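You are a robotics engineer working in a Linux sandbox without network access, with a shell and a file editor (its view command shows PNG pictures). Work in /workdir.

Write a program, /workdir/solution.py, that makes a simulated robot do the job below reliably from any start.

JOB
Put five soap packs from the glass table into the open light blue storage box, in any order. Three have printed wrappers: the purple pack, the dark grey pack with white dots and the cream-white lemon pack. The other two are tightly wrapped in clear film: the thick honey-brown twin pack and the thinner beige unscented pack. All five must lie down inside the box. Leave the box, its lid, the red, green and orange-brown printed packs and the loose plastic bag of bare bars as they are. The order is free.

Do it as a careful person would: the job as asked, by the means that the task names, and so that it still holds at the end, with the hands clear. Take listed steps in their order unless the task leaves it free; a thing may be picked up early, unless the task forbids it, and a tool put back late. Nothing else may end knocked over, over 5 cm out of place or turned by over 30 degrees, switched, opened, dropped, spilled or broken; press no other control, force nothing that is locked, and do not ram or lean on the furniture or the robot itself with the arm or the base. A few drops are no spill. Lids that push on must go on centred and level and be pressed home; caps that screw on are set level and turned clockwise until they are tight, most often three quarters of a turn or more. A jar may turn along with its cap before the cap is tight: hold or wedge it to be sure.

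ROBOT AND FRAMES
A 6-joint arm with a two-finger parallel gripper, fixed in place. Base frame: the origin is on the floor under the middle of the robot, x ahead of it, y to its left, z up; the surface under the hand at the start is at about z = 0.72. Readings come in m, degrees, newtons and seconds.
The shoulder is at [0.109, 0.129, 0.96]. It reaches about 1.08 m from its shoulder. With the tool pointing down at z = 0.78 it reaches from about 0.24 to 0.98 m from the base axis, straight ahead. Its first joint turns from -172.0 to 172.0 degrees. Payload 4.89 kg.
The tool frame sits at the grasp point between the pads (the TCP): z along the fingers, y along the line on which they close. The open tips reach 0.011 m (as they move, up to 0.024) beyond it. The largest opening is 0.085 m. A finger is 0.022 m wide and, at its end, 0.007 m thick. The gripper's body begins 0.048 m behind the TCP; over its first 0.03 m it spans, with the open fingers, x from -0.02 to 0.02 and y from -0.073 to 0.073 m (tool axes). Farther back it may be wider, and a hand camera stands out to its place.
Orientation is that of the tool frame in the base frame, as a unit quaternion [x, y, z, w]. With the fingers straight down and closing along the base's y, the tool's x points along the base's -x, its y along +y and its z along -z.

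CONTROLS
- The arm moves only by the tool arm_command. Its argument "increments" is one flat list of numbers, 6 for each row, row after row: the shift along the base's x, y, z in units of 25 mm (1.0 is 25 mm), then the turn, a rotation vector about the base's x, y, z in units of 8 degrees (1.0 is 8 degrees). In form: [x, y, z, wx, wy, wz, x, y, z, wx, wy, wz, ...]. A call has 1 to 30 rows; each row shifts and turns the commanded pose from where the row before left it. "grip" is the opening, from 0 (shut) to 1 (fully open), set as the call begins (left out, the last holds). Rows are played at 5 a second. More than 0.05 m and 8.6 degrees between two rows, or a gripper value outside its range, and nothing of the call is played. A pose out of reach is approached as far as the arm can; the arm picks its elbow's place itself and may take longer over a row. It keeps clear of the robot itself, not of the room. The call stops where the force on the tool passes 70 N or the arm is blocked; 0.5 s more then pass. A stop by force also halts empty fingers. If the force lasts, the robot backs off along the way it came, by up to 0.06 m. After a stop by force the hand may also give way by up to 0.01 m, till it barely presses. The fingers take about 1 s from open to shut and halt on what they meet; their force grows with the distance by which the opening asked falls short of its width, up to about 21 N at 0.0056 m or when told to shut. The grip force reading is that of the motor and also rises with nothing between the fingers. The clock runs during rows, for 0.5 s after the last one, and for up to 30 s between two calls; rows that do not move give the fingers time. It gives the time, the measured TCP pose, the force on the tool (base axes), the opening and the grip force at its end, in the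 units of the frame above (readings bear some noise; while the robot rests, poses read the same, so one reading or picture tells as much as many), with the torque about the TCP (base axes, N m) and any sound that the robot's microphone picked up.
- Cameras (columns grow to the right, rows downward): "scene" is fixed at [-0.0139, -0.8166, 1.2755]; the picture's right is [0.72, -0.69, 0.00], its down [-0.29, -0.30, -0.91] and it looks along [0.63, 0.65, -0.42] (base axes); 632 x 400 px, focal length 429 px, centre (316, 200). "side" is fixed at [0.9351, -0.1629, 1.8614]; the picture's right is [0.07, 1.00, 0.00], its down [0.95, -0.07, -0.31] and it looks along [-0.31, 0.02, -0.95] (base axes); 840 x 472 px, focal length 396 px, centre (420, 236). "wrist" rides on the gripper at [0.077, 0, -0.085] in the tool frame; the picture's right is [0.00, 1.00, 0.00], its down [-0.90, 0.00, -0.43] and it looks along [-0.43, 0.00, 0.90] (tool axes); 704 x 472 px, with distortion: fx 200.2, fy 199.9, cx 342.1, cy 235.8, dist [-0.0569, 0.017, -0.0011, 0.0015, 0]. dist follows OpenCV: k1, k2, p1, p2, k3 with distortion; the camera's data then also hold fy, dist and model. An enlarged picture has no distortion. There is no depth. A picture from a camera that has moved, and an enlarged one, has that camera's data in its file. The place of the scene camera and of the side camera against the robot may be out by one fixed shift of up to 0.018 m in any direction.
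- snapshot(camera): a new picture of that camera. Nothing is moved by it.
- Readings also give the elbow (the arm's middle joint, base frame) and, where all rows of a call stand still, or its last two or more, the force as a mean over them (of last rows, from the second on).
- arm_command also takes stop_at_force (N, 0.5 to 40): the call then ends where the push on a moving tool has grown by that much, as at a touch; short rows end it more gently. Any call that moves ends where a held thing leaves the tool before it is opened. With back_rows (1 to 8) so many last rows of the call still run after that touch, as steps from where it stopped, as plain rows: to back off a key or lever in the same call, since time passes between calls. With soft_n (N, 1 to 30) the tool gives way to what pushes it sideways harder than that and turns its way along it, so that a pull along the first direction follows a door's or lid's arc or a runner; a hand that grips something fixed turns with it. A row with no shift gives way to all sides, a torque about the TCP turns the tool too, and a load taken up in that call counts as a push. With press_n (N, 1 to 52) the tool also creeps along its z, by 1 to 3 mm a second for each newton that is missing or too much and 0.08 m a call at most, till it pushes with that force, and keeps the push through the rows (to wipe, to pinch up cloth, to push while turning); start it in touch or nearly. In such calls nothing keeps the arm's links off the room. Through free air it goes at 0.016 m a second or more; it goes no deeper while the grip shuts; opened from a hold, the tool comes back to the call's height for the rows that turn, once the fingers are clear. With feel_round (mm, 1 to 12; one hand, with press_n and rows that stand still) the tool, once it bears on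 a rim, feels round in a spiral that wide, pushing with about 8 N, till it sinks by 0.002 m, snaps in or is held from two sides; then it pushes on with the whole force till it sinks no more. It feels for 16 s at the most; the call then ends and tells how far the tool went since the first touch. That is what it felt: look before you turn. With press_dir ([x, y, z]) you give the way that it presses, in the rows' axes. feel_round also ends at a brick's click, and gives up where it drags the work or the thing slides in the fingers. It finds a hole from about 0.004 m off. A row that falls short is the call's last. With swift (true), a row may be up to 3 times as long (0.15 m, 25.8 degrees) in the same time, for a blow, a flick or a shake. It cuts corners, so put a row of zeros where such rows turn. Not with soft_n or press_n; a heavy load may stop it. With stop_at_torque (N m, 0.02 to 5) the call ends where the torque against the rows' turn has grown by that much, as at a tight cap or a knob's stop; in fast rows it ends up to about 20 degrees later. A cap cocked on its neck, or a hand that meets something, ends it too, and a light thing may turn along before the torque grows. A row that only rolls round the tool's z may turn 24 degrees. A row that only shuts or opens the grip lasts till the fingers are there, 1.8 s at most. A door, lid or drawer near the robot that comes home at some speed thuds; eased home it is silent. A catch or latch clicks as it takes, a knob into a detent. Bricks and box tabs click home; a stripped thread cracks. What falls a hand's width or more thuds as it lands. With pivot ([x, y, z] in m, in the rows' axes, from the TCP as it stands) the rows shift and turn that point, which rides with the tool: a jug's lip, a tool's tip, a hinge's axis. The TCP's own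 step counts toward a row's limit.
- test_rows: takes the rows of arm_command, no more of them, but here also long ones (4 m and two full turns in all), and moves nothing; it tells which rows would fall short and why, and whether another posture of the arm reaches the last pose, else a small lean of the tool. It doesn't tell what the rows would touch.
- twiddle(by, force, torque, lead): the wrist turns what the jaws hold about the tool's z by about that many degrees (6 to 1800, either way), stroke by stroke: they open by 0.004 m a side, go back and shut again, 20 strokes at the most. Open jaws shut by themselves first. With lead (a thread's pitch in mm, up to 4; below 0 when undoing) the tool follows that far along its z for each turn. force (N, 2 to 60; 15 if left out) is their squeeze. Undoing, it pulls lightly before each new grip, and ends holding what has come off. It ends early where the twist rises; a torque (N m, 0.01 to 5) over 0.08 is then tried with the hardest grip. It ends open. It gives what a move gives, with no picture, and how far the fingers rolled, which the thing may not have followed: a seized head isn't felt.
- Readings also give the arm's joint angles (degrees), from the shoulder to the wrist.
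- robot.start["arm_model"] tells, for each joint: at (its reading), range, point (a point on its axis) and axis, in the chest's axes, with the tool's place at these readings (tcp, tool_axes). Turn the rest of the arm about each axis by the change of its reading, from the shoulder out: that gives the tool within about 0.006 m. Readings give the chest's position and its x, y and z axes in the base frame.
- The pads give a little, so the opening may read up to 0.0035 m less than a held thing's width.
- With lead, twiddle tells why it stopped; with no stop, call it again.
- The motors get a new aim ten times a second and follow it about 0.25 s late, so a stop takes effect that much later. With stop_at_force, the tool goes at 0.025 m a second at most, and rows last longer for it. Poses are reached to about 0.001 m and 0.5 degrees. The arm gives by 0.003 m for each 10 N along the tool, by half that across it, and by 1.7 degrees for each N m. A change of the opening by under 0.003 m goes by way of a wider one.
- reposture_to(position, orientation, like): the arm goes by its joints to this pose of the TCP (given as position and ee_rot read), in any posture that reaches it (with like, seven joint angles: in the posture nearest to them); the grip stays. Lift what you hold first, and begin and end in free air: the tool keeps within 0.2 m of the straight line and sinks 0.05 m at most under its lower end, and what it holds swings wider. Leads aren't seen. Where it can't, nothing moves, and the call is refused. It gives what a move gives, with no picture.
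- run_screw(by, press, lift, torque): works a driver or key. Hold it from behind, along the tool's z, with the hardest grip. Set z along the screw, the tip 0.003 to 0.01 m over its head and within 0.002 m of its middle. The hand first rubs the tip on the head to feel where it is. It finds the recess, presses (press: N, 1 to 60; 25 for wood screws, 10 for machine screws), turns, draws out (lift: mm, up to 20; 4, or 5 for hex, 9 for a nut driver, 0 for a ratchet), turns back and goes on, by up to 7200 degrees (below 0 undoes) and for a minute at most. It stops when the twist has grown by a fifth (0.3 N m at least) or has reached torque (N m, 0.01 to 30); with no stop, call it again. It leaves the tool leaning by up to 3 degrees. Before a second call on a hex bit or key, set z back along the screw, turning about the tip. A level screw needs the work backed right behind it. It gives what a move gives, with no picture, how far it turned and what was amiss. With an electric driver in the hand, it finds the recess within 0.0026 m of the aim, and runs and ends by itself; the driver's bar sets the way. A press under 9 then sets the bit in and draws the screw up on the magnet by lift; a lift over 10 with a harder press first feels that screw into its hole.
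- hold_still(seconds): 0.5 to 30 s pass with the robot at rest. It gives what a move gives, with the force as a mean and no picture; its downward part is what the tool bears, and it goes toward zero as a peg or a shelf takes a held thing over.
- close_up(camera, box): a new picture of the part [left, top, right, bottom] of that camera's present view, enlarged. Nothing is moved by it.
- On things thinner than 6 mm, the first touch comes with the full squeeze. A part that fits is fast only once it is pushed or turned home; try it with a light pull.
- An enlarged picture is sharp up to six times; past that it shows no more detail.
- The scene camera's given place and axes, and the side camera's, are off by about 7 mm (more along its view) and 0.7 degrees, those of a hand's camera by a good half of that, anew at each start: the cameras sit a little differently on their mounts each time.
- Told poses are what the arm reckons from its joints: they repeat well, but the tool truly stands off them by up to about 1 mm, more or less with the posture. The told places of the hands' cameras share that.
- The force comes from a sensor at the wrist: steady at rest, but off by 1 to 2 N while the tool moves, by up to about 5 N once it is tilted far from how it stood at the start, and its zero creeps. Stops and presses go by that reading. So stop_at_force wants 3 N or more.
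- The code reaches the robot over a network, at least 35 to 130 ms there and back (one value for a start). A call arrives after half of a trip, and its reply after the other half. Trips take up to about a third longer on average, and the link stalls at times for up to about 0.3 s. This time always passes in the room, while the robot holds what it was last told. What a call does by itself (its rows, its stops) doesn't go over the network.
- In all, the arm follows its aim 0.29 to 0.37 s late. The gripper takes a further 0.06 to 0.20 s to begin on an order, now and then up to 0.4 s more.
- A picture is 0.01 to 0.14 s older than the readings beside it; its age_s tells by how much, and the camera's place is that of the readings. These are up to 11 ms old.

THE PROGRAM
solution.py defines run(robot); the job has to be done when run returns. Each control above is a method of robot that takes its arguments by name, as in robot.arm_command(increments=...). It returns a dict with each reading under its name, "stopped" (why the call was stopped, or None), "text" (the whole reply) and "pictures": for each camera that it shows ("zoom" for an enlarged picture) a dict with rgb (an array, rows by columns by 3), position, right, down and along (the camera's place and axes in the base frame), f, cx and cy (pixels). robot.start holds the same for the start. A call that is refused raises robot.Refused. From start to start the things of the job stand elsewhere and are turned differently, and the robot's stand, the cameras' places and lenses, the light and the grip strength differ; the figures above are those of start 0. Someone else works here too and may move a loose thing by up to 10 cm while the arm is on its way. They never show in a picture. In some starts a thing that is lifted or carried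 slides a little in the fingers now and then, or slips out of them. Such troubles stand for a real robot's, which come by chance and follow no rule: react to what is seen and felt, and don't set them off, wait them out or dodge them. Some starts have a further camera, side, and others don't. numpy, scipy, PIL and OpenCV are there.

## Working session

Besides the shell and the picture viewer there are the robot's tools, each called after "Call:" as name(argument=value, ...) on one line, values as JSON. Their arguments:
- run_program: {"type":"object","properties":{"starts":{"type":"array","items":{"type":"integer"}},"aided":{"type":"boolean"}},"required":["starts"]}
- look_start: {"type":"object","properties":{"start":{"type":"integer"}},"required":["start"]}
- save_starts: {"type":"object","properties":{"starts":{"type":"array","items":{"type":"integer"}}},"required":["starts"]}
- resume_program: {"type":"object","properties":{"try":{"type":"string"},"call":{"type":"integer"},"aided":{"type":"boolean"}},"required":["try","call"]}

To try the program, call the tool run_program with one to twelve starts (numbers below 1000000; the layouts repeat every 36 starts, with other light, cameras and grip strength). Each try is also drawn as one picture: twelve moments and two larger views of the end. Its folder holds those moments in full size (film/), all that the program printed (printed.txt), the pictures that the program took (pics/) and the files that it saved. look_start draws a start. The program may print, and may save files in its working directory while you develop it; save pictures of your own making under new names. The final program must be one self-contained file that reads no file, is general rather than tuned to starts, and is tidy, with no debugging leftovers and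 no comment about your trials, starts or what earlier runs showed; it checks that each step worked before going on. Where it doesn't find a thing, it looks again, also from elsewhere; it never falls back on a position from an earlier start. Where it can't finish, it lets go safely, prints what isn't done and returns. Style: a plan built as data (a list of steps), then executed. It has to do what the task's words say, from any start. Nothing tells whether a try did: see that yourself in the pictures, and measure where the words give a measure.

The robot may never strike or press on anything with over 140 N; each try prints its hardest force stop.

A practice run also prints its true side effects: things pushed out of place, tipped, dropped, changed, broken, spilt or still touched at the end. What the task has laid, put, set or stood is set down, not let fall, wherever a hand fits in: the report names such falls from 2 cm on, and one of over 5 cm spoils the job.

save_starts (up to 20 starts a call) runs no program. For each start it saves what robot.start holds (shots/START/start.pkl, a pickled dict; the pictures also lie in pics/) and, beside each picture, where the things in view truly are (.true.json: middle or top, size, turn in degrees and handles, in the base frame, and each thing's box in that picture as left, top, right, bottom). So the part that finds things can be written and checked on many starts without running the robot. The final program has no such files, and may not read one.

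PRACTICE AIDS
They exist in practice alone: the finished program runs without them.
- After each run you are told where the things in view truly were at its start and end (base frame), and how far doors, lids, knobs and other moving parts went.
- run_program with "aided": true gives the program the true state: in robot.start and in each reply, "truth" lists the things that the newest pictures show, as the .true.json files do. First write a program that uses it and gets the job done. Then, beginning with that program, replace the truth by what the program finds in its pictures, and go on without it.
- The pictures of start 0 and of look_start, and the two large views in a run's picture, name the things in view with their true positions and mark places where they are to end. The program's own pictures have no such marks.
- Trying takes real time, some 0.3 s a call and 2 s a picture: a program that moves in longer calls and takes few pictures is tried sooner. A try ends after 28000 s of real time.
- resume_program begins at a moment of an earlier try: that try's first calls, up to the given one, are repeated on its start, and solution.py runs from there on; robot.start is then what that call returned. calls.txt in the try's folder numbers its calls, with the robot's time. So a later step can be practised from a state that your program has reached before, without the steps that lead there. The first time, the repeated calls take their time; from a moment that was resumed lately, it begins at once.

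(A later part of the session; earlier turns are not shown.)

```bash
cd /workdir; cat dev/mk.sh; wc -l dev/src/*.py; cat dev/src/p1.py
```

```text
cd /workdir/dev/src; cat p1.py p2.py p3.py p4.py harness.py $1 > /workdir/solution.py
   33 dev/src/harness.py
  249 dev/src/p1.py
  334 dev/src/p2.py
  260 dev/src/p3.py
  340 dev/src/p4.py
 1216 total
"""Put five soap packs into the light blue storage box, guided by the wrist camera.

The program finds the box and the packs in its own pictures and then works through
PLAN. Every pack is measured before it is gripped, in the hand and again in the box;
one that has been moved, has slipped or lies badly is looked for and taken anew.
Lengths are in metres and angles in degrees, in the base frame unless noted.
"""
from collections import namedtuple

import cv2
import numpy as np
from scipy import ndimage
from scipy.optimize import least_squares
from scipy.spatial.transform import Rotation

TABLE = 0.72
FLOOR, RIM = TABLE + 0.003, TABLE + 0.15  # of the box
RIM_HALF = np.array([0.095, 0.145])  # the box's x runs across it, away from the robot
RIM_WIDTH, RIM_CORNER, WALL_SLOPE = 0.011, 0.04, 0.136

# size: length, width, thickness. face: the part of the top that shows in a picture.
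# look: ln(R/G), ln(B/G) and ln(brightness), each less that of the box's rim, and
# ln(strength of the print). vary: how much light and camera change these.
Kind = namedtuple("Kind", "size face crimped look vary")
KINDS = {
    "lemon": Kind((0.115, 0.056, 0.030), (0.100, 0.054), True, (0.275, -0.225, 0.04, -3.4), (0.025, 0.035, 0.17, 0.22)),
    "beige": Kind((0.119, 0.072, 0.034), (0.104, 0.068), False, (0.285, -0.205, -0.2, -4.1), (0.025, 0.03, 0.17, 0.22)),
    "twin": Kind((0.123, 0.062, 0.062), (0.107, 0.058), False, (0.372, -0.272, -0.28, -4.15), (0.025, 0.03, 0.17, 0.25)),
    "grey": Kind((0.119, 0.056, 0.032), (0.103, 0.053), True, (0.18, -0.075, -0.52, -3.5), (0.03, 0.035, 0.22, 0.2)),
    "purple": Kind((0.109, 0.062, 0.029), (0.098, 0.059), True, (0.57, 0.18, -0.57, -3.25), (0.07, 0.07, 0.2, 0.35)),
    "red": Kind((0.115, 0.058, 0.035), (0.102, 0.055), True, (0.8, -0.195, -0.57, -3.15), (0.14, 0.04, 0.2, 0.4)),
    "green": Kind((0.123, 0.060, 0.044), (0.108, 0.056), True, (0.03, -0.39, -0.6, -3.15), (0.05, 0.06, 0.2, 0.35)),
    "mint": Kind((0.109, 0.062, 0.029), (0.098, 0.059), True, (0.07, -0.22, -0.19, -3.35), (0.03, 0.035, 0.17, 0.35)),
    "orange": Kind((0.115, 0.058, 0.040), (0.102, 0.055), True, (0.48, -0.43, -0.6, -3.2), (0.05, 0.06, 0.2, 0.35)),
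    "bag": Kind((0.140, 0.085, 0.060), (0.100, 0.056), False, (0.237, -0.168, -0.16, -4.4), (0.025, 0.03, 0.17, 0.25)),
}

BOX_LIGHT = np.array([-0.07, 0.055, -0.1, 0.2])  # added to a look by the blue walls
BOX_VARY = np.array([1.2, 1.2, 1.6, 2.0])

SHOULDER = np.array([0.06, 0.0, 0.96])  # on the axis of the first joint
CAMERA = np.array([0.077, 0.0, -0.085])  # in the tool frame
WIDEST = 0.085
FLIP = np.diag([1.0, -1.0, -1.0])
UP = np.array([0.0, 0.0, 1.0])


# ---------------------------------------------------------------- geometry

def wrap(angle, period=360.0):
    return (angle + period / 2) % period - period / 2


def unit(vector):
    return vector / np.linalg.norm(vector, axis=-1, keepdims=True)


def vectors(*parts):
    return np.stack(np.broadcast_arrays(*parts), -1).astype(float)


def beyond(value, limit):
    return np.maximum(value - limit, 0.0)


def turn(heading, pitch=0.0, roll=0.0):
    """Axes whose x points along the heading, raised by the pitch."""
    return Rotation.from_euler("ZXY", vectors(heading, roll, -pitch), degrees=True).as_matrix()


def attitude(axes):
    heading, roll, pitch = Rotation.from_matrix(axes).as_euler("ZXY", degrees=True)
    return heading, -pitch, roll


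def bearing(point):
    return np.degrees(np.arctan2(point[1] - SHOULDER[1], point[0] - SHOULDER[0]))


def polar(radius, angle, z):
    return np.r_[(SHOULDER + turn(angle) @ [radius, 0, 0])[:2], z]


def apart(a, b):
    """Level distance between two points."""
    return np.linalg.norm(a[..., :2] - b[..., :2], axis=-1)


class Frame(namedtuple("Frame", "p R")):
    """A place with its axes, or a stack of them."""

    def world(self, points):
        return self.p[..., None, :] + points @ np.swapaxes(self.R, -1, -2)

    def local(self, points):
        return (points - self.p) @ self.R

    def shifted(self, by):
        return Frame(self.p + by, self.R)

    def at_height(self, z):
        return self.shifted((z - self.p[2]) * UP)

    def carrying(self, inner):
        return Frame(self.p + self.R @ inner.p, self.R @ inner.R)

    def seen_from(self, outer):
        return Frame(outer.local(self.p), outer.R.T @ self.R)

    def pick(self, index):
        return Frame(self.p[index], self.R[index])


def tool_frame(place, heading, pitch=0.0, roll=0.0):
    """Fingers down, the camera's side toward the heading, the tips leaning that way by the pitch."""
    return Frame(place, turn(heading, pitch, roll) @ FLIP)


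class Thing(namedtuple("Thing", "name frame")):
    """A block of a known kind; its x runs along its length and its z through its thickness."""

    @property
    def half(self):
        return np.array(KINDS[self.name].size) / 2

    @property
    def corners(self):
        return self.frame.world(self.half * [(x, y, z) for x in (-1, 1) for y in (-1, 1) for z in (-1, 1)])

    @property
    def top(self):
        return self.corners[:, 2].max()

    @property
    def tilt(self):
        """Angle from lying on a broadest face."""
        broad = np.abs(self.frame.R[2, self.half == self.half.min()]).max()
        return np.degrees(np.arccos(min(broad, 1.0)))

    def distance(self, points):
        out = np.abs(self.frame.local(points)) - self.half
        return np.linalg.norm(np.maximum(out, 0), axis=-1) + np.minimum(out.max(-1), 0)

    def heights(self, points):
        """Height of the upper surface over points at z = 0; zero beside the block."""
        start, way = self.frame.local(points), self.frame.R[2] + 1e-9
        ends = np.stack([(-self.half - start) / way, (self.half - start) / way])
        enter, leave = ends.min(0).max(-1), ends.max(0).min(-1)
        return np.where(enter < leave, leave, 0.0)


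def lying(name, xy, heading, on=TABLE):
    return Thing(name, Frame(np.r_[xy[:2], on + KINDS[name].size[2] / 2], turn(heading)))


def room_in_box(box, points):
    """Level distance from points to the inside of the wall; negative outside."""
    local = box.local(points)
    corner = RIM_CORNER - RIM_WIDTH
    out = np.abs(local[..., :2]) - (RIM_HALF - RIM_CORNER) + WALL_SLOPE * beyond(RIM, points[..., 2:])
    return corner - np.linalg.norm(np.maximum(out, 0), axis=-1) - np.minimum(out.max(-1), 0)


def distance_to_wall(box, points):
    room = room_in_box(box, points)
    side = np.maximum(room, -room - 0.025)
    over = points[..., 2] - RIM
    return np.where(over > 0, np.hypot(np.maximum(side, 0), over), side)


def rim_outline():
    """Points on the outer edge of the rim, away from the latches, and their outward normals."""
    arc = np.radians(np.arange(7.5, 90, 15))
    normals = np.vstack([vectors(np.cos(arc), np.sin(arc), 0), np.tile([1, 0, 0], (10, 1))])
    x, y = RIM_HALF - RIM_CORNER
    centres = vectors(x, np.r_[np.full(len(arc), y), np.linspace(0.005, y, 10)], 0)
    mirrors = np.array([(1, 1, 1), (1, -1, 1), (-1, 1, 1), (-1, -1, 1)])[:, None]
    return ((centres + RIM_CORNER * normals) * mirrors).reshape(-1, 3), (normals * mirrors).reshape(-1, 3)


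def climb(score, start, spread, rounds=8, crowd=120):
    """Maximise score, which rates rows of parameters, by the cross-entropy method."""
    random = np.random.default_rng(0)
    best = mean = np.array(start, float)
    cover = np.diag(np.square(np.array(spread, float)))
    for _ in range(rounds):
        rows = np.vstack([best, mean, random.multivariate_normal(mean, cover, crowd, method="eigh")])
        values = score(rows)
        elite = rows[np.argsort(-values)[:crowd // 8]]
        cover = 0.35 * cover + 0.65 * (elite - mean).T @ (elite - mean) / len(elite)
        mean, best = elite.mean(0), elite[0]
    return best, values.max()


# ---------------------------------------------------------------- the robot's shape

def tip_reach(opening):
    """How far the fingertips stand beyond the TCP."""
    return 0.011 + 0.010 * np.sqrt(beyond(1, np.square(opening / WIDEST)))


def finger_sections(opening):
    """Corners of the cross-sections of one finger from its tip back, in the tool frame."""
    pad, tip = opening / 2, tip_reach(opening)
    sections = [(0.011, pad, pad + 0.007, tip), (0.011, pad, pad + 0.0105, tip - 0.007),
                (0.011, pad, pad + 0.012, tip - 0.036), (0.015, pad, pad + 0.029, tip - 0.043),
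                (0.018, 0.005, 0.067, -0.085)]
    return np.array([[(side * x, y, z) for side in (-1, 1) for y in (inner, outer)] for x, inner, outer, z in sections])


def hand_points(opening):
    """Points on the outer edges of fingers, body and camera, in the tool frame."""
    outer = finger_sections(opening)[:, 1::2]
    lines = [(outer[0], outer[1], 2), (outer[1], outer[2], 4), (outer[3], outer[4], 5),
             ((-0.052, 0.016, -0.077), (-0.052, 0.016, -0.112), 5),
             ((0.066, 0.013, -0.074), (0.089, 0.013, -0.083), 3),
             ((0.089, 0.013, -0.083), (0.095, 0.013, -0.105), 4)]
    for angle in np.radians(np.arange(15, 180, 30)):
        x, y = 0.039 * np.cos(angle), 0.039 * np.sin(angle)
        lines.append(((x, y, -0.085), (x, y, -0.17), 8))
    half = np.vstack([np.linspace(a, b, count).reshape(-1, 3) for a, b, count in lines])
    return np.vstack([half, half * (1, -1, 1)])


def posture(tool):
    """Distance from shoulder to wrist, the wrist's lead over the first axis, and joints 1 and 6."""
    along, across = tool.R[..., 2], tool.R[..., 0]
    wrist = tool.p - 0.242 * along - SHOULDER
    radius = np.hypot(wrist[..., 0], wrist[..., 1])
    first = np.arctan2(wrist[..., 1], wrist[..., 0]) - np.arcsin(np.minimum(1, 0.134 / radius))
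    side = vectors(-np.sin(first), np.cos(first), 0)
    link = unit(np.cross(side, along))
    last = np.arctan2((np.cross(link, across) * along).sum(-1), (link * across).sum(-1))
    stretch = np.linalg.norm(wrist + 0.1 * link - 0.134 * side, axis=-1)
    return stretch, radius, np.degrees(first), np.degrees(last)


def strain(tool):
    """By how much a pose lies outside what the arm reaches with ease."""
    stretch, radius, _, last = posture(tool)
    return beyond(stretch, 0.810) + beyond(0.26, stretch) + beyond(0.22, radius) + beyond(np.abs(last), 168) / 500


def within_reach(tool):
    """The pose, drawn in toward the shoulder where the arm is too short for it."""
    inward = unit((SHOULDER - tool.p) * (1, 1, 0))
    for _ in range(3):
        tool = tool.shifted(inward * beyond(posture(tool)[0], 0.813)[..., None])
    return tool
```

```bash
cd /workdir; cat dev/src/p2.py
```

```text
# ---------------------------------------------------------------- pictures

def blur(image, sigma):
    return cv2.GaussianBlur(image, (0, 0), sigma)


def shades(rgb):
    """ln(R/G), ln(B/G) and ln(brightness): a change of light only adds to these."""
    red, green, blue = np.moveaxis(np.log(np.float32(rgb) + 4), -1, 0)
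    return np.stack([red - green, blue - green, (red + green + blue) / 3], -1)


def lookup(image, columns_rows):
    return cv2.remap(image, np.float32(columns_rows), None, cv2.INTER_LINEAR)


def hull(columns_rows):
    return cv2.convexHull(np.int32(np.round(columns_rows)))


def level_grid(centre, half, step):
    x, y = (np.arange(-reach, reach + step / 2, step) for reach in np.broadcast_to(half, 2))
    return centre + vectors(x, y[:, None], 0)


class View:
    """A wrist picture with the camera's place and a map of the pixels that the hand leaves clear."""

    def __init__(self, picture, tool, opening, mount):
        self.picture, self.tool, self.opening = picture, tool, opening
        self.rgb = np.float32(picture["rgb"])
        self.told = Frame(np.array(picture["position"]), np.c_[picture["right"], picture["down"], picture["along"]])
        self.camera = self.told.carrying(mount)
        mask = np.zeros(self.rgb.shape[:2], np.uint8)
        finger = finger_sections(opening)
        parts = [finger[i:i + 2].reshape(-1, 3) * (1, side, 1) for i in range(4) for side in (-1, 1)]
        parts.append([(x, y, -0.052) for x in (-0.06, 0.024) for y in (-0.04, 0.04)])
        for part in parts:
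            cv2.fillConvexPoly(mask, hull(self.pixels(tool.world(np.array(part)))), 1)
        mask[[0, -1]] = mask[:, [0, -1]] = 1
        self.clear = np.clip(cv2.distanceTransform(1 - mask, cv2.DIST_L2, 3) / 4 - 1, 0, 1)

    def remounted(self, mount):
        return View(self.picture, self.tool, self.opening, mount)

    def without(self, points):
        """The same view with the outline of these points blanked out."""
        view = object.__new__(View)
        vars(view).update(vars(self), clear=self.clear.copy())
        cv2.fillConvexPoly(view.clear, hull(self.pixels(points)), 0)
        return view

    def pixels(self, points):
        x, y, z = np.moveaxis(self.camera.local(points), -1, 0)
        z = np.maximum(z, 0.4 * np.hypot(x, y) + 1e-6)
        x, y, lens = x / z, y / z, self.picture
        k1, k2, p1, p2, k3 = lens["dist"]
        r2 = x * x + y * y
        gain = 1 + r2 * (k1 + r2 * (k2 + r2 * k3))
        return np.stack([lens["cx"] - 0.5 + lens["f"] * (x * gain + 2 * p1 * x * y + p2 * (r2 + 2 * x * x)),
                         lens["cy"] - 0.5 + lens["fy"] * (y * gain + p1 * (r2 + 2 * y * y) + 2 * p2 * x * y)], -1)

    def rays(self, pixels):
        """Directions in the camera's own axes."""
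        lens = self.picture
        matrix = np.array([[lens["f"], 0, lens["cx"] - 0.5], [0, lens["fy"], lens["cy"] - 0.5], [0, 0, 1]])
        flat = cv2.undistortPointsIter(np.float64(pixels)[:, None], matrix, np.float64(lens["dist"]),
                                       None, None, (3, 20, 1e-6))[:, 0]
        return unit(vectors(*flat.T, 1))

    def sample(self, points, image):
        pixels = self.pixels(points)
        return lookup(image, pixels), lookup(self.clear, pixels)


def nudge(change):
    """The frame for a shift and a rotation vector in degrees, or a stack of them."""
    return Frame(change[..., :3], Rotation.from_rotvec(change[..., 3:], degrees=True).as_matrix())


def calibrate(views):
    """The camera's true place against the told one: rays to the same feature must meet."""
    sift = cv2.SIFT_create(1500, contrastThreshold=0.015, enable_precise_upscale=True)
    features = []
    for index, view in enumerate(views):
        mask = cv2.erode(np.uint8(view.clear), np.ones((21, 21), np.uint8))
        keys, codes = sift.detectAndCompute(cv2.cvtColor(np.uint8(view.rgb), cv2.COLOR_RGB2GRAY), mask)
        if len(keys) > 2:
            features.append((index, keys, view.rays([key.pt for key in keys]), np.sqrt(codes / codes.sum(1)[:, None])))
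    pairs = [(i, j, rays[best.queryIdx], rays2[best.trainIdx], keys[best.queryIdx].size + keys2[best.trainIdx].size)
             for i, keys, rays, codes in features for j, keys2, rays2, codes2 in features
             if j < i and apart(views[i].told.p, views[j].told.p) > 0.05
             for best, second in cv2.BFMatcher().knnMatch(codes, codes2, k=2) if best.distance < 0.8 * second.distance]
    change, usual = np.zeros(6), np.array([0.004, 0.004, 0.009, 0.35, 0.35, 0.35])
    if len(pairs) < 50:
        return nudge(change)
    one, two, rays, rays2, sizes = map(np.array, zip(*pairs))
    told = Frame(np.array([view.told.p for view in views]), np.array([view.told.R for view in views]))

    def misses(change):
        eyes, axes = told.carrying(nudge(change))
        a, b = np.einsum("nij,nj->ni", axes[one], rays), np.einsum("nij,nj->ni", axes[two], rays2)
        base = eyes[two] - eyes[one]
        slope = np.linalg.norm(np.hstack([np.cross(a, base), np.cross(b, base)]), axis=1)
        return (np.cross(a, b) * base).sum(1) / slope / (1 + 0.075 * sizes)

    for tolerance in np.repeat([0.008, 0.003, 0.0012], 5):
        trust = 1 / (1 + (misses(change) / tolerance) ** 2)
        change = least_squares(lambda c: np.r_[trust * misses(c) / 0.002, c / usual], change, x_scale=usual).x
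    return nudge(change)


# ---------------------------------------------------------------- seeing the box

def fit_box(view, guess, reach=0.0):
    """The box whose rim best matches the picture, and the match (about 0.6 for a true one)."""
    outline, normals = rim_outline()
    shade = shades(blur(view.rgb, 0.6))
    blue, light = shade @ np.float32([-4, 1, 1]), shade[..., 2] / 0.3

    def step(rows, image, inset, band):
        rims = Frame(rows[:, :3], turn(rows[:, 3]))
        (inner, clear), (outer, clear2) = (view.sample(rims.world(outline + (side * band - inset) * normals), image)
                                           for side in (-1, 1))
        return (np.tanh(inner - outer) * clear * clear2).sum(1) / np.maximum((clear * clear2).sum(1), 0.6 * len(outline))

    def match(rows, bands, inner_share=0.0):
        total = sum((1 - inner_share) * step(rows, blue, 0, band) for band in bands)
        if inner_share:
            total -= sum(inner_share * step(rows, light, RIM_WIDTH, band) for band in bands)
        return total / len(bands) - 100 * (rows[:, 2] - RIM) ** 2

    row = np.r_[guess.p[:2], RIM, attitude(guess.R)[0]]
    if reach:
        shifts = np.arange(-reach, reach + 0.001, 0.015)
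        rows = row + np.stack(np.meshgrid(shifts, shifts, 0, np.arange(-90, 90, 7.5)), -1).reshape(-1, 4)
        row = rows[np.argmax(match(rows, (0.006, 0.014, 0.025)))]
    row, _ = climb(lambda rows: match(rows, (0.004, 0.008, 0.014)), row, (0.01, 0.01, 0.002, 4), 6)
    row, value = climb(lambda rows: match(rows, (0.0015, 0.004), 0.4), row, (0.003, 0.003, 0.004, 1.5), 10)
    outward = bearing(row)
    return Frame(np.r_[row[:2], 0], turn(outward + wrap(row[3] - outward, 180))), value


def spot_box(view):
    """Try the largest light blue patches of a picture as the box."""
    shade = shades(blur(view.rgb, 1.0))
    shade -= np.median(shade[view.clear > 0], 0)
    blue = (shade[..., 0] < -0.13) & (shade[..., 1] > -0.03) & (shade[..., 2] > 0)
    _, _, stats, centres = cv2.connectedComponentsWithStats(np.uint8(blue))
    fits = [(None, 0.0)]
    for label in 1 + np.argsort(-stats[1:, cv2.CC_STAT_AREA])[:3]:
        eye, ray = view.camera.p, view.camera.R @ view.rays(centres[[label]])[0]
        if ray[2] < -0.2:
            fits.append(fit_box(view, Frame(eye + ray * (RIM - 0.03 - eye[2]) / ray[2], np.eye(3)), 0.09))
    return max(fits, key=lambda fit: fit[1])


def rim_shade(view, box):
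    outline, normals = rim_outline()
    rgb, clear = view.sample(box.world(outline - RIM_WIDTH / 2 * normals + RIM * UP)[None], view.rgb)
    return np.median(shades(rgb[clear > 0.9]), 0)


def box_outline(box):
    outline, normals = rim_outline()
    latches = [(x, y, z) for x in (-0.05, 0.05) for y in (-0.165, 0.165) for z in (RIM - 0.04, RIM)]
    return box.world(np.vstack([outline + 0.004 * normals + RIM * UP, outline - 0.023 * normals + TABLE * UP, latches]))


# ---------------------------------------------------------------- seeing the packs

class Chart:
    """Views blended on a level plane: what lies at that height is sharp, all else smears."""

    CELL = 0.0025

    def __init__(self, views, centre, half):
        points = level_grid(centre, half, self.CELL / 2)
        total, weight = np.float32(0), np.float32(1e-9)
        for view in views:
            rgb, clear = view.sample(points, view.rgb)
            way = points - view.camera.p
            share = np.float32(cv2.blur(clear, (9, 9)) * clear * way[..., 2] ** 4 / (way * way).sum(-1) ** 3)
            total, weight = total + share[..., None] * rgb, weight + share
        rgb, weight = (cv2.resize(image, None, fx=0.5, fy=0.5, interpolation=cv2.INTER_AREA)
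                       for image in (total / weight[..., None], weight))
        self.origin = points[0, 0, :2] + self.CELL / 4
        self.seen = cv2.erode(np.minimum(weight / 0.3, 1), np.ones((5, 5), np.uint8))
        self.shade = shades(blur(rgb, 0.5))
        detail = np.abs(blur(self.shade[..., 2], 1.0) - blur(self.shade[..., 2], 2.0))
        self.look = np.dstack([shades(blur(rgb, 1.5)), np.log(blur(detail, 1.5) + 0.003)])

    def read(self, image, rows, points):
        """Values at points of rectangles that are given as rows of x, y and heading."""
        places = Frame(vectors(rows[:, 0], rows[:, 1], 0), turn(rows[:, 2])).world(points)
        return lookup(image, (places[..., :2] - self.origin) / self.CELL)

    def within(self, image, rows, face):
        return self.read(image, rows, level_grid(0, 1, 0.5).reshape(-1, 3) * np.maximum(np.r_[face, 0] / 2 - 0.012, 0))

    def rate(self, rows, face, look, vary, band):
        """How well rectangles have this look within and an edge all round (about 11 for a true one)."""
        half = np.r_[face, 0] / 2
        normals = np.repeat([(1, 0, 0), (-1, 0, 0), (0, 1, 0), (0, -1, 0)], 6, 0)
        border = half * (normals + np.tile(np.linspace(-0.8, 0.8, 6), 4)[:, None] * np.abs(normals[:, [1, 0, 2]]))
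        off = (self.within(self.look, rows, face) - look) / vary
        odd = (off[..., :3] ** 2).mean(1).sum(1) + np.median(off[..., 3], 1) ** 2
        inner, outer = border - band * normals, border + band * normals
        step = self.read(self.shade, rows, inner) - self.read(self.shade, rows, outer)
        step *= (self.read(self.seen, rows, inner) * self.read(self.seen, rows, outer))[..., None]
        edges = np.linalg.norm(step.reshape(-1, 8, 3, 3).mean(2) * (3, 3, 1), axis=-1)
        unseen = 1 - self.within(self.seen, rows, face).mean(1)
        return np.log(np.clip(edges, 0.03, 0.6) / 0.1).sum(1) - odd / 2 - 10 * unseen

    def find(self, face, look, vary, count):
        """The best rectangles that lie apart, as (rating, row)."""
        odd = (((cv2.blur(self.look, (11, 11)) - look) / vary) ** 2).sum(-1) + 100 * (1 - self.seen)
        odd = odd[::2, ::2]
        cells = np.argsort(odd, None)[:odd.size // 40]
        y, x = np.unravel_index(cells[odd.ravel()[cells] < 40], odd.shape)
        if not len(x):
            return []
        rows = vectors(2 * self.CELL * x[:, None], 2 * self.CELL * y[:, None], np.arange(0, 180, 12)).reshape(-1, 3)
        rows[:, :2] += self.origin
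        values, found = self.rate(rows, face, look, vary, 0.006), []
        while len(found) < count and values.max() > -10:
            row = rows[np.argmax(values)]
            values[apart(rows, row) < 0.045] = -np.inf
            row, value = climb(lambda rows: self.rate(rows, face, look, vary, 0.004), row, (0.004, 0.004, 5), 6, 80)
            found.append((value, row))
        return found


class Silhouette:
    """One view of a pack, with a vote in every cell for the pack or for what surrounds it."""

    CELL, BINS = 0.001, 40
    EDGES = np.array([(i + side, (i + 1) % 6 + side) for side in (0, 6) for i in range(6)] + [(i, i + 6) for i in range(6)])

    def __init__(self, view, centre):
        points = level_grid(centre, 0.11, self.CELL)
        self.origin, self.eye = points[0, 0], view.camera.p
        self.rgb, self.clear = view.sample(points, view.rgb)
        self.shade = shades(blur(self.rgb, 0.8))
        self.sums = np.zeros_like(self.clear)

    @staticmethod
    def shape(name):
        """Corners of a pack with the crimped ends of its wrapper, where these show."""
        kind = KINDS[name]
        body, width, height = kind.face[0] / 2 - 0.001, kind.size[1] / 2 - 0.001, kind.size[2] / 2
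        end = kind.size[0] / 2 if kind.crimped else body + 0.001
        profile = [(end, 0), (body, height), (-body, height), (-end, 0), (-body, -height), (body, -height)]
        return np.array([(x, y, z) for y in (-width, width) for x, z in profile])

    def cells(self, points):
        way = points - self.eye
        level = self.eye[:2] + way[..., :2] * (self.origin[2] - self.eye[2]) / np.minimum(way[..., 2:], -0.01)
        return np.float32((level - self.origin[:2]) / self.CELL)

    def learn(self, corners, margin):
        """Vote by the colours found inside and around the outline of these corners."""
        mask = cv2.fillConvexPoly(np.zeros(self.clear.shape, np.uint8), hull(self.cells(corners)), 1)
        depth = cv2.distanceTransform(mask, cv2.DIST_L2, 3) - cv2.distanceTransform(1 - mask, cv2.DIST_L2, 3)
        inside = (self.clear > 0.5) & (depth > margin)
        around = (self.clear > 0.5) & (depth < -margin) & (depth > -25)
        if min(inside.sum(), around.sum()) < 300:
            return
        spread = np.arcsinh((self.shade - np.median(self.shade[inside], 0)) / (0.1, 0.1, 1.5)) * (8, 8, 14)
        cube = (self.BINS,) * 3
        bins = np.ravel_multi_index(np.moveaxis(np.int32(spread + self.BINS / 2), -1, 0), cube, mode="clip")
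        own, other = (ndimage.gaussian_filter(np.bincount(bins[part], minlength=self.BINS ** 3).reshape(cube)
                                              / part.sum(), 1.0).ravel()[bins] for part in (inside, around))
        self.votes = np.float32((own - other) / (own + other + 1e-5) * self.clear)
        self.sums = np.cumsum(self.votes, 1) - self.votes / 2

    def support(self, corners, lines=40):
        """The area that votes for the pack, less that against it, within each outline of a stack."""
        cells = self.cells(corners)
        low, high = cells[..., 1].min(1, keepdims=True), cells[..., 1].max(1, keepdims=True)
        y = low + (high - low) * (np.arange(lines, dtype=np.float32) + 0.5) / lines
        a, b = cells[:, self.EDGES[:, 0], None], cells[:, self.EDGES[:, 1], None]
        share = (y[:, None] - a[..., 1]) / (b[..., 1] - a[..., 1] + 1e-4)
        x, cut = a[..., 0] + share * (b[..., 0] - a[..., 0]), (share >= 0) & (share <= 1)
        left, right = (cv2.remap(self.sums, end, y, cv2.INTER_LINEAR, borderMode=cv2.BORDER_REPLICATE)
                       for end in (np.where(cut, x, 1e4).min(1), np.where(cut, x, -1e4).max(1)))
        return (right - left).mean(1) * (high - low)[:, 0] * self.CELL ** 2


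# The freedoms of a fit: shifts along and turns about the pack's own axes.
ON_LEVEL = np.array([0.004, 0.004, 0, 0, 0, 4])
IN_HAND = np.array([0.006, 0, 0.005, 0, 4, 0])
ANYHOW = np.array([0.005, 0.005, 0.008, 7, 7, 5])


def fit_pack(silhouettes, pack, freedom, learn=True):
    """Move a pack till its outline fits all views; also the fit (about 1 for a true one)."""
    shape, (length, width) = Silhouette.shape(pack.name), KINDS[pack.name].face

    def support(changes):
        corners = pack.frame.world(nudge(changes).world(shape))
        sunk = beyond(TABLE - 0.004, corners[..., 2].min(1))
        return np.mean([each.support(corners) for each in silhouettes], 0) / (length * width) - 20 * sunk

    change = np.zeros(6)
    for margin, scale in ((5, 1.0), (3, 0.6), (2, 0.3)):
        if learn:
            for each in silhouettes:
                each.learn(pack.frame.world(nudge(change).world(shape)), margin)
        change, value = climb(support, change, scale * freedom, 7)
    return Thing(pack.name, pack.frame.carrying(nudge(change))), value


def inventory(views, white, names, centre, half):
    """The things on the table, each place given to the kind that suits it best, and the light's true shade."""
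    levels = {name: round(KINDS[name].size[2] - 0.001, 2) for name in names}
    charts = {level: Chart(views, np.r_[centre[:2], TABLE + level], half) for level in set(levels.values())}
    for _ in range(2):
        offers = [(value, name, row) for name in names for value, row in
                  charts[levels[name]].find(KINDS[name].face, white + KINDS[name].look, KINDS[name].vary, 4)]
        things, shifts = [], []
        for value, name, row in sorted(offers, key=lambda offer: -offer[0]):
            thing, chart = lying(name, row, row[2]), charts[levels[name]]
            again = any(other.name == name for other in things)
            if value < 1 or (again and (name != "red" or value < 7)):
                continue
            if all(other.distance(thing.frame.p) > 0.012 for other in things):
                things.append(thing)
                shifts.append(np.median(chart.within(chart.look, row[None], KINDS[name].face)[0], 0) - KINDS[name].look)
        if len(shifts) >= 5:
            white = np.median(shifts, 0)
    return things, white
```

```bash
cd /workdir; cat dev/src/p3.py
```

```text
# ---------------------------------------------------------------- planning grasps and places

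# pack: the held pack in the tool frame. width: what the fingers hold.
Hold = namedtuple("Hold", "pack width")
Grasp = namedtuple("Grasp", "tool opening way hold")


def lean_of(tool):
    """Angle of the fingers from straight down."""
    return np.degrees(np.arccos(np.clip(-tool.R[..., 2, 2], -1, 1)))


def clearance(points, box, things):
    """Least distance of each set of points from the table, the box's wall and the things."""
    gaps = [points[..., 2] - TABLE - 0.002, distance_to_wall(box, points) - 0.004]
    return np.min([gap.min(-1) for gap in gaps + [thing.distance(points) for thing in things]], 0)


def stance(pack):
    """The pack's axes and half sizes as a hand from above meets it: along, across the fingers, up."""
    steep = np.abs(pack.frame.R[2])
    across = 1 if steep[1] < 0.7 else 2
    along, upward = sorted({0, 1, 2} - {across}, key=lambda axis: steep[axis])
    x, z = pack.frame.R[:, along], pack.frame.R[:, upward] * np.sign(pack.frame.R[2, upward])
    return Frame(pack.frame.p, np.c_[x, np.cross(z, x), z]), pack.half[[along, across, upward]]


def usual_bite(half):
    """How far the fingertips reach down the pack's sides."""
    return min(0.03, 2 * half[2] - 0.009)


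def gripping(base, half, bite, lean, along=0.0, aside=0.0, twist=0.0, slant=0.0):
    """The tool frame for a grip on a pack that has this stance."""
    axes = turn(twist, lean, slant) @ FLIP
    place = vectors(along, aside, half[2] - bite) - tip_reach(2 * half[1]) * axes[..., 2]
    return Frame(base.p + place @ base.R.T, base.R @ axes)


def usual_hold(name, lean):
    pack = lying(name, (0, 0), 0)
    tool = gripping(pack.frame, pack.half, usual_bite(pack.half), lean)
    return Hold(Thing(name, pack.frame.seen_from(tool)), 2 * pack.half[1])


def plan_grasp(pack, best_lean, box, things, failed):
    """The grasp with room for the fingers that is nearest to the usual one and unlike the failed ones."""
    upright, half = stance(pack)
    near = [thing for thing in things if apart(thing.frame.p, pack.frame.p) < 0.2]
    deepest, plans = usual_bite(half), []
    for end in (0, 180):
        base = Frame(upright.p, upright.R @ turn(end))
        way = unit(UP - base.R[:, 1] * base.R[2, 1])
        for gap in (0.011, 0.007, 0.004):
            opening = min(WIDEST, 2 * (half[1] + gap))
            hand = hand_points(opening)

            def rate(rows):
                bite, lean, along, aside, twist, slant = rows.T
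                tool = gripping(base, half, *rows.T)
                points = tool.world(hand)
                room = np.minimum(clearance(points, box, near), clearance(points + 0.04 * way, box, []))
                play = opening / 2 - half[1] - np.abs(aside) - np.radians(0.011 * np.abs(twist) + bite * np.abs(slant))
                faults = (beyond(-0.003, room) + beyond(0.003, play) + beyond(bite, deepest) + beyond(0.012, bite)
                          + beyond(np.abs(along), half[0] - 0.015) + strain(tool) + beyond(lean_of(tool), 42) / 500
                          + beyond(np.abs(rows[:, 4:]), 12).sum(1) / 500)
                flaws = (3 * beyond(0.004, room) + beyond(0.008, play) + 0.4 * np.abs(along) + 0.5 * np.abs(aside)
                         + 0.7 * (deepest - bite) + (np.abs(lean - best_lean) + np.abs(twist) + np.abs(slant)) / 2000
                         + beyond(lean_of(tool), 25) / 2000 + strain(tool.shifted(0.06 * way))
                         + np.abs(posture(tool)[3] - 135) / 3e5)
                for other in failed:
                    flaws += 2 * beyond(0.012, np.linalg.norm(tool.p - other, axis=-1))
                return -20 * faults - flaws

            row, value = climb(rate, (deepest, best_lean, 0, 0, 0, 0), (0.003, 8, 0.012, 0.002, 2, 2), 10, 80)
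            hold = Hold(Thing(pack.name, pack.frame.seen_from(gripping(base, half, *row[:3]))), 2 * half[1])
            plans.append((value, Grasp(gripping(base, half, *row), opening, way, hold)))
            if value > -0.004:
                break
    value, grasp = max(plans, key=lambda plan: plan[0])
    return grasp if value > -0.12 else None


def resting_places(name, box, contents):
    """For a pack laid across the box: places along the box, the level there and the margin against tipping."""
    grid = level_grid(0, (0.05, 0.13), 0.002)
    heights = np.max([np.full(grid.shape[:2], FLOOR)] + [thing.heights(box.world(grid)) for thing in contents], 0)
    places = []
    for y in np.arange(-0.09, 0.0901, 0.002):
        under = np.abs(grid[:, 0, 1] - y) <= KINDS[name].size[1] / 2 + 0.002
        level = heights[under].max()
        bearers = grid[under][heights[under] > level - 0.007][:, :2] - (0, y)
        places.append((y, level, min(bearers.max(0).min(), -bearers.min(0).max())))
    return np.array(places).T


def setting_down(hold, xy, level, axes):
    """Tool frames with these axes that have the held pack over xy, its lowest corner at the level."""
    corners = hold.pack.corners @ np.swapaxes(axes, -1, -2)
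    middle = corners.mean(-2)
    return Frame(vectors(xy[..., 0] - middle[..., 0], xy[..., 1] - middle[..., 1], level - corners[..., 2].min(-1)), axes)


def tilt_when(hold, axes):
    broad = hold.pack.frame.R[:, hold.pack.half == hold.pack.half.min()]
    return np.degrees(np.arccos(np.minimum(np.abs(axes[..., 2, :] @ broad).max(-1), 1)))


def plan_place(hold, liked, box, contents, shunned):
    """A low, steady place in the box that the hand can reach: its rating, the tool frame and the level."""
    ys, levels, margins = resting_places(hold.pack.name, box, contents)
    hand, corners = hand_points(hold.width + 0.006), hold.pack.corners
    heading = attitude(box.R)[0]
    height = 2 * hold.pack.half[2]

    def poses(rows):
        x, y, pitch, roll = rows.T
        spot = np.abs(y[:, None] - ys).argmin(1)
        return setting_down(hold, box.world(vectors(x, y, 0)), levels[spot], turn(heading, pitch, roll) @ FLIP), spot

    def rate(rows):
        tool, spot = poses(rows)
        points, pack = tool.world(hand), tool.world(corners)
        wall_room, pack_room = distance_to_wall(box, points).min(1), room_in_box(box, pack).min(1)
        room = clearance(points[:, hand[:, 2] > -0.05], box, contents)
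        at_rim = tool.shifted((RIM - levels[spot])[:, None] * UP)
        tilt, hanging = tilt_when(hold, tool.R), np.sort(pack[..., 2])[:, 3] - levels[spot]
        faults = (beyond(0.003, wall_room) + beyond(-0.003, room) + beyond(0.001, pack_room) + strain(tool)
                  + beyond(0.01, margins[spot]) + beyond(tilt, 23) / 500 + beyond(levels[spot] + height, RIM - 0.004))
        flaws = (levels[spot] - FLOOR + 2 * beyond(0.011, wall_room) + 2 * beyond(0.007, pack_room) + beyond(0.006, room)
                 + 0.5 * beyond(0.022, margins[spot]) + beyond(strain(at_rim), 0.014) + 0.4 * hanging
                 + 0.1 * np.abs(rows[:, 0]) + 0.4 * np.abs(rows[:, 1] - liked))
        for y in shunned:
            flaws += 6 * beyond(0.015, np.abs(rows[:, 1] - y))
        return -40 * faults - flaws

    pitches = np.arange(-10, 41, 2.0)
    level_pitch = pitches[np.argmin(tilt_when(hold, turn(0, pitches) @ FLIP))]
    rows = np.stack(np.meshgrid(0, ys[1::2], level_pitch, np.arange(-20, 21, 5)), -1).reshape(-1, 4)
    row, value = climb(rate, rows[np.argmax(rate(rows))], (0.003, 0.003, 1, 3), 8, 80)
    tool, spot = poses(row[None])
    return value, tool.pick(0), levels[spot[0]]


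def plan_relaying(hold, xy, box, things):
    """A tool frame that sets the held pack on the table at xy, as nearly flat as the hand allows."""
    hand = hand_points(min(WIDEST, hold.width + 0.02))
    near = [thing for thing in things if apart(thing.frame.p, xy) < 0.25]

    def poses(rows):
        return setting_down(hold, xy, TABLE, turn(*rows.T) @ FLIP)

    def rate(rows):
        tool = poses(rows)
        faults = beyond(0.002, clearance(tool.world(hand), box, near)) + strain(tool) + beyond(lean_of(tool), 48) / 500
        return -20 * faults - tilt_when(hold, tool.R) / 1000 - np.abs(posture(tool)[3] - 120) / 1e5

    rows = np.stack(np.meshgrid(np.arange(0, 360, 20), *[np.arange(-45, 46, 15)] * 2), -1).reshape(-1, 3)
    row, _ = climb(rate, rows[np.argmax(rate(rows))], (10, 6, 6))
    return poses(row[None]).pick(0)


def looking_down(point, heading, offset):
    """A tool frame that has the camera over the point, by this offset ahead and to the left."""
    plans = []
    for turned in (0, 180, 90, -90):
        for pitch in (12, 16, 20, 25, 30):
            axes = turn(heading + turned, pitch) @ FLIP
            tool = Frame(np.r_[point[:2], RIM + 0.16] - axes @ CAMERA, axes)
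            both = max(strain(tool.shifted(turn(heading + turned) @ [-0.01, side, 0])) for side in (-0.07, 0.07))
            cost = 10 * both + pitch / 1000 + (0.03 if turned % 180 else 0) + abs(posture(tool)[3] - 135) / 1e4
            plans.append((cost, tool.shifted(turn(heading + turned) @ [*offset, 0])))
    return min(plans, key=lambda plan: plan[0])[1]


# ---------------------------------------------------------------- moving the arm

class Trouble(Exception):
    """A step did not work out."""


class Slipped(Trouble):
    """The held pack has left the fingers."""


class Arm:
    def __init__(self, robot):
        self.robot, self.state = robot, robot.start
        self.mount = nudge(np.zeros(6))
        self.hold = None

    @property
    def tool(self):
        return Frame(np.array(self.state["position"]), Rotation.from_quat(self.state["ee_rot"]).as_matrix())

    @property
    def opening(self):
        return self.state["grip_width"]

    def look(self):
        picture = self.robot.snapshot(camera="wrist")["pictures"]["wrist"]
        return View(picture, self.tool, self.opening, self.mount)

    def follow(self, path, **options):
        """Play a stack of tool frames as rows; False if the arm was stopped on the way."""
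        for first in range(0, len(path.p), 30):
            here, part = self.tool, path.pick(slice(first, first + 30))
            shifts = np.diff(np.vstack([here.p, part.p]), axis=0)
            turns = Rotation.from_matrix(part.R) * Rotation.from_matrix([here.R, *part.R[:-1]]).inv()
            rows = np.hstack([shifts / 0.025, turns.as_rotvec(degrees=True) / 8])
            try:
                self.state = self.robot.arm_command(increments=rows.ravel().tolist(), **options)
            except self.robot.Refused as refusal:
                raise Trouble(f"a move was refused: {refusal}") from refusal
            stop = self.state["stopped"] or ""
            if self.hold and ("left the tool" in stop or self.opening < self.hold.width - 0.01):
                raise Slipped("it slipped out of the fingers")
            if stop:
                return False
        return True

    def route(self, goal):
        """Closely spaced frames from here to the goal, round the shoulder and within the last joint's range."""
        def measures(tool):
            heading, pitch, roll = attitude(tool.R @ FLIP)
            _, _, first, last = posture(tool)
            unwound = first + 180 - last
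            return apart(tool.p, SHOULDER), bearing(tool.p), tool.p[2], unwound + wrap(heading - unwound), pitch, roll

        radius, angle, z, heading, pitch, roll = np.linspace(measures(self.tool), measures(goal), 300).T
        places = SHOULDER * (1, 1, 0) + vectors(radius * np.cos(np.radians(angle)), radius * np.sin(np.radians(angle)), z)
        return tool_frame(places, heading, pitch, roll)

    def glide(self, route, stride, **options):
        """Follow a route with a gentle start and end, in rows of at most this length."""
        route = within_reach(route)
        turns = Rotation.from_matrix(route.R[1:]) * Rotation.from_matrix(route.R[:-1]).inv()
        effort = np.maximum(np.linalg.norm(np.diff(route.p, axis=0), axis=1) / stride, np.degrees(turns.magnitude()) / 7)
        effort = np.r_[0, np.cumsum(effort)]
        share = np.linspace(0, 1, int(1.3 * effort[-1]) + 2)[1:]
        marks = np.searchsorted(effort, effort[-1] * (share + np.sin(np.pi * share / 2) ** 2) / 2)
        if not self.follow(route.pick(np.minimum(np.r_[marks, len(effort)], len(effort) - 1)), **options):
            raise Trouble(f"the arm was stopped: {self.state['stopped']}")

    def move(self, goal, stride=0.04, **options):
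        self.glide(self.route(goal), stride, **options)

    def feel(self, goal, stride):
        """Go straight toward the goal till something is touched; returns what is left of the way."""
        here = self.tool
        count = int(np.linalg.norm(goal.p - here.p) / stride) + 1
        places = np.linspace(here.p, goal.p, count + 1)[1:]
        self.follow(within_reach(Frame(places, np.tile(goal.R, (count, 1, 1)))), stop_at_force=4)
        return self.tool.p[2] - goal.p[2]

    def set_opening(self, width, rows=3):
        here = self.tool
        self.follow(Frame(np.tile(here.p, (rows, 1)), np.tile(here.R, (rows, 1, 1))), grip=min(width / WIDEST, 1.0))
```

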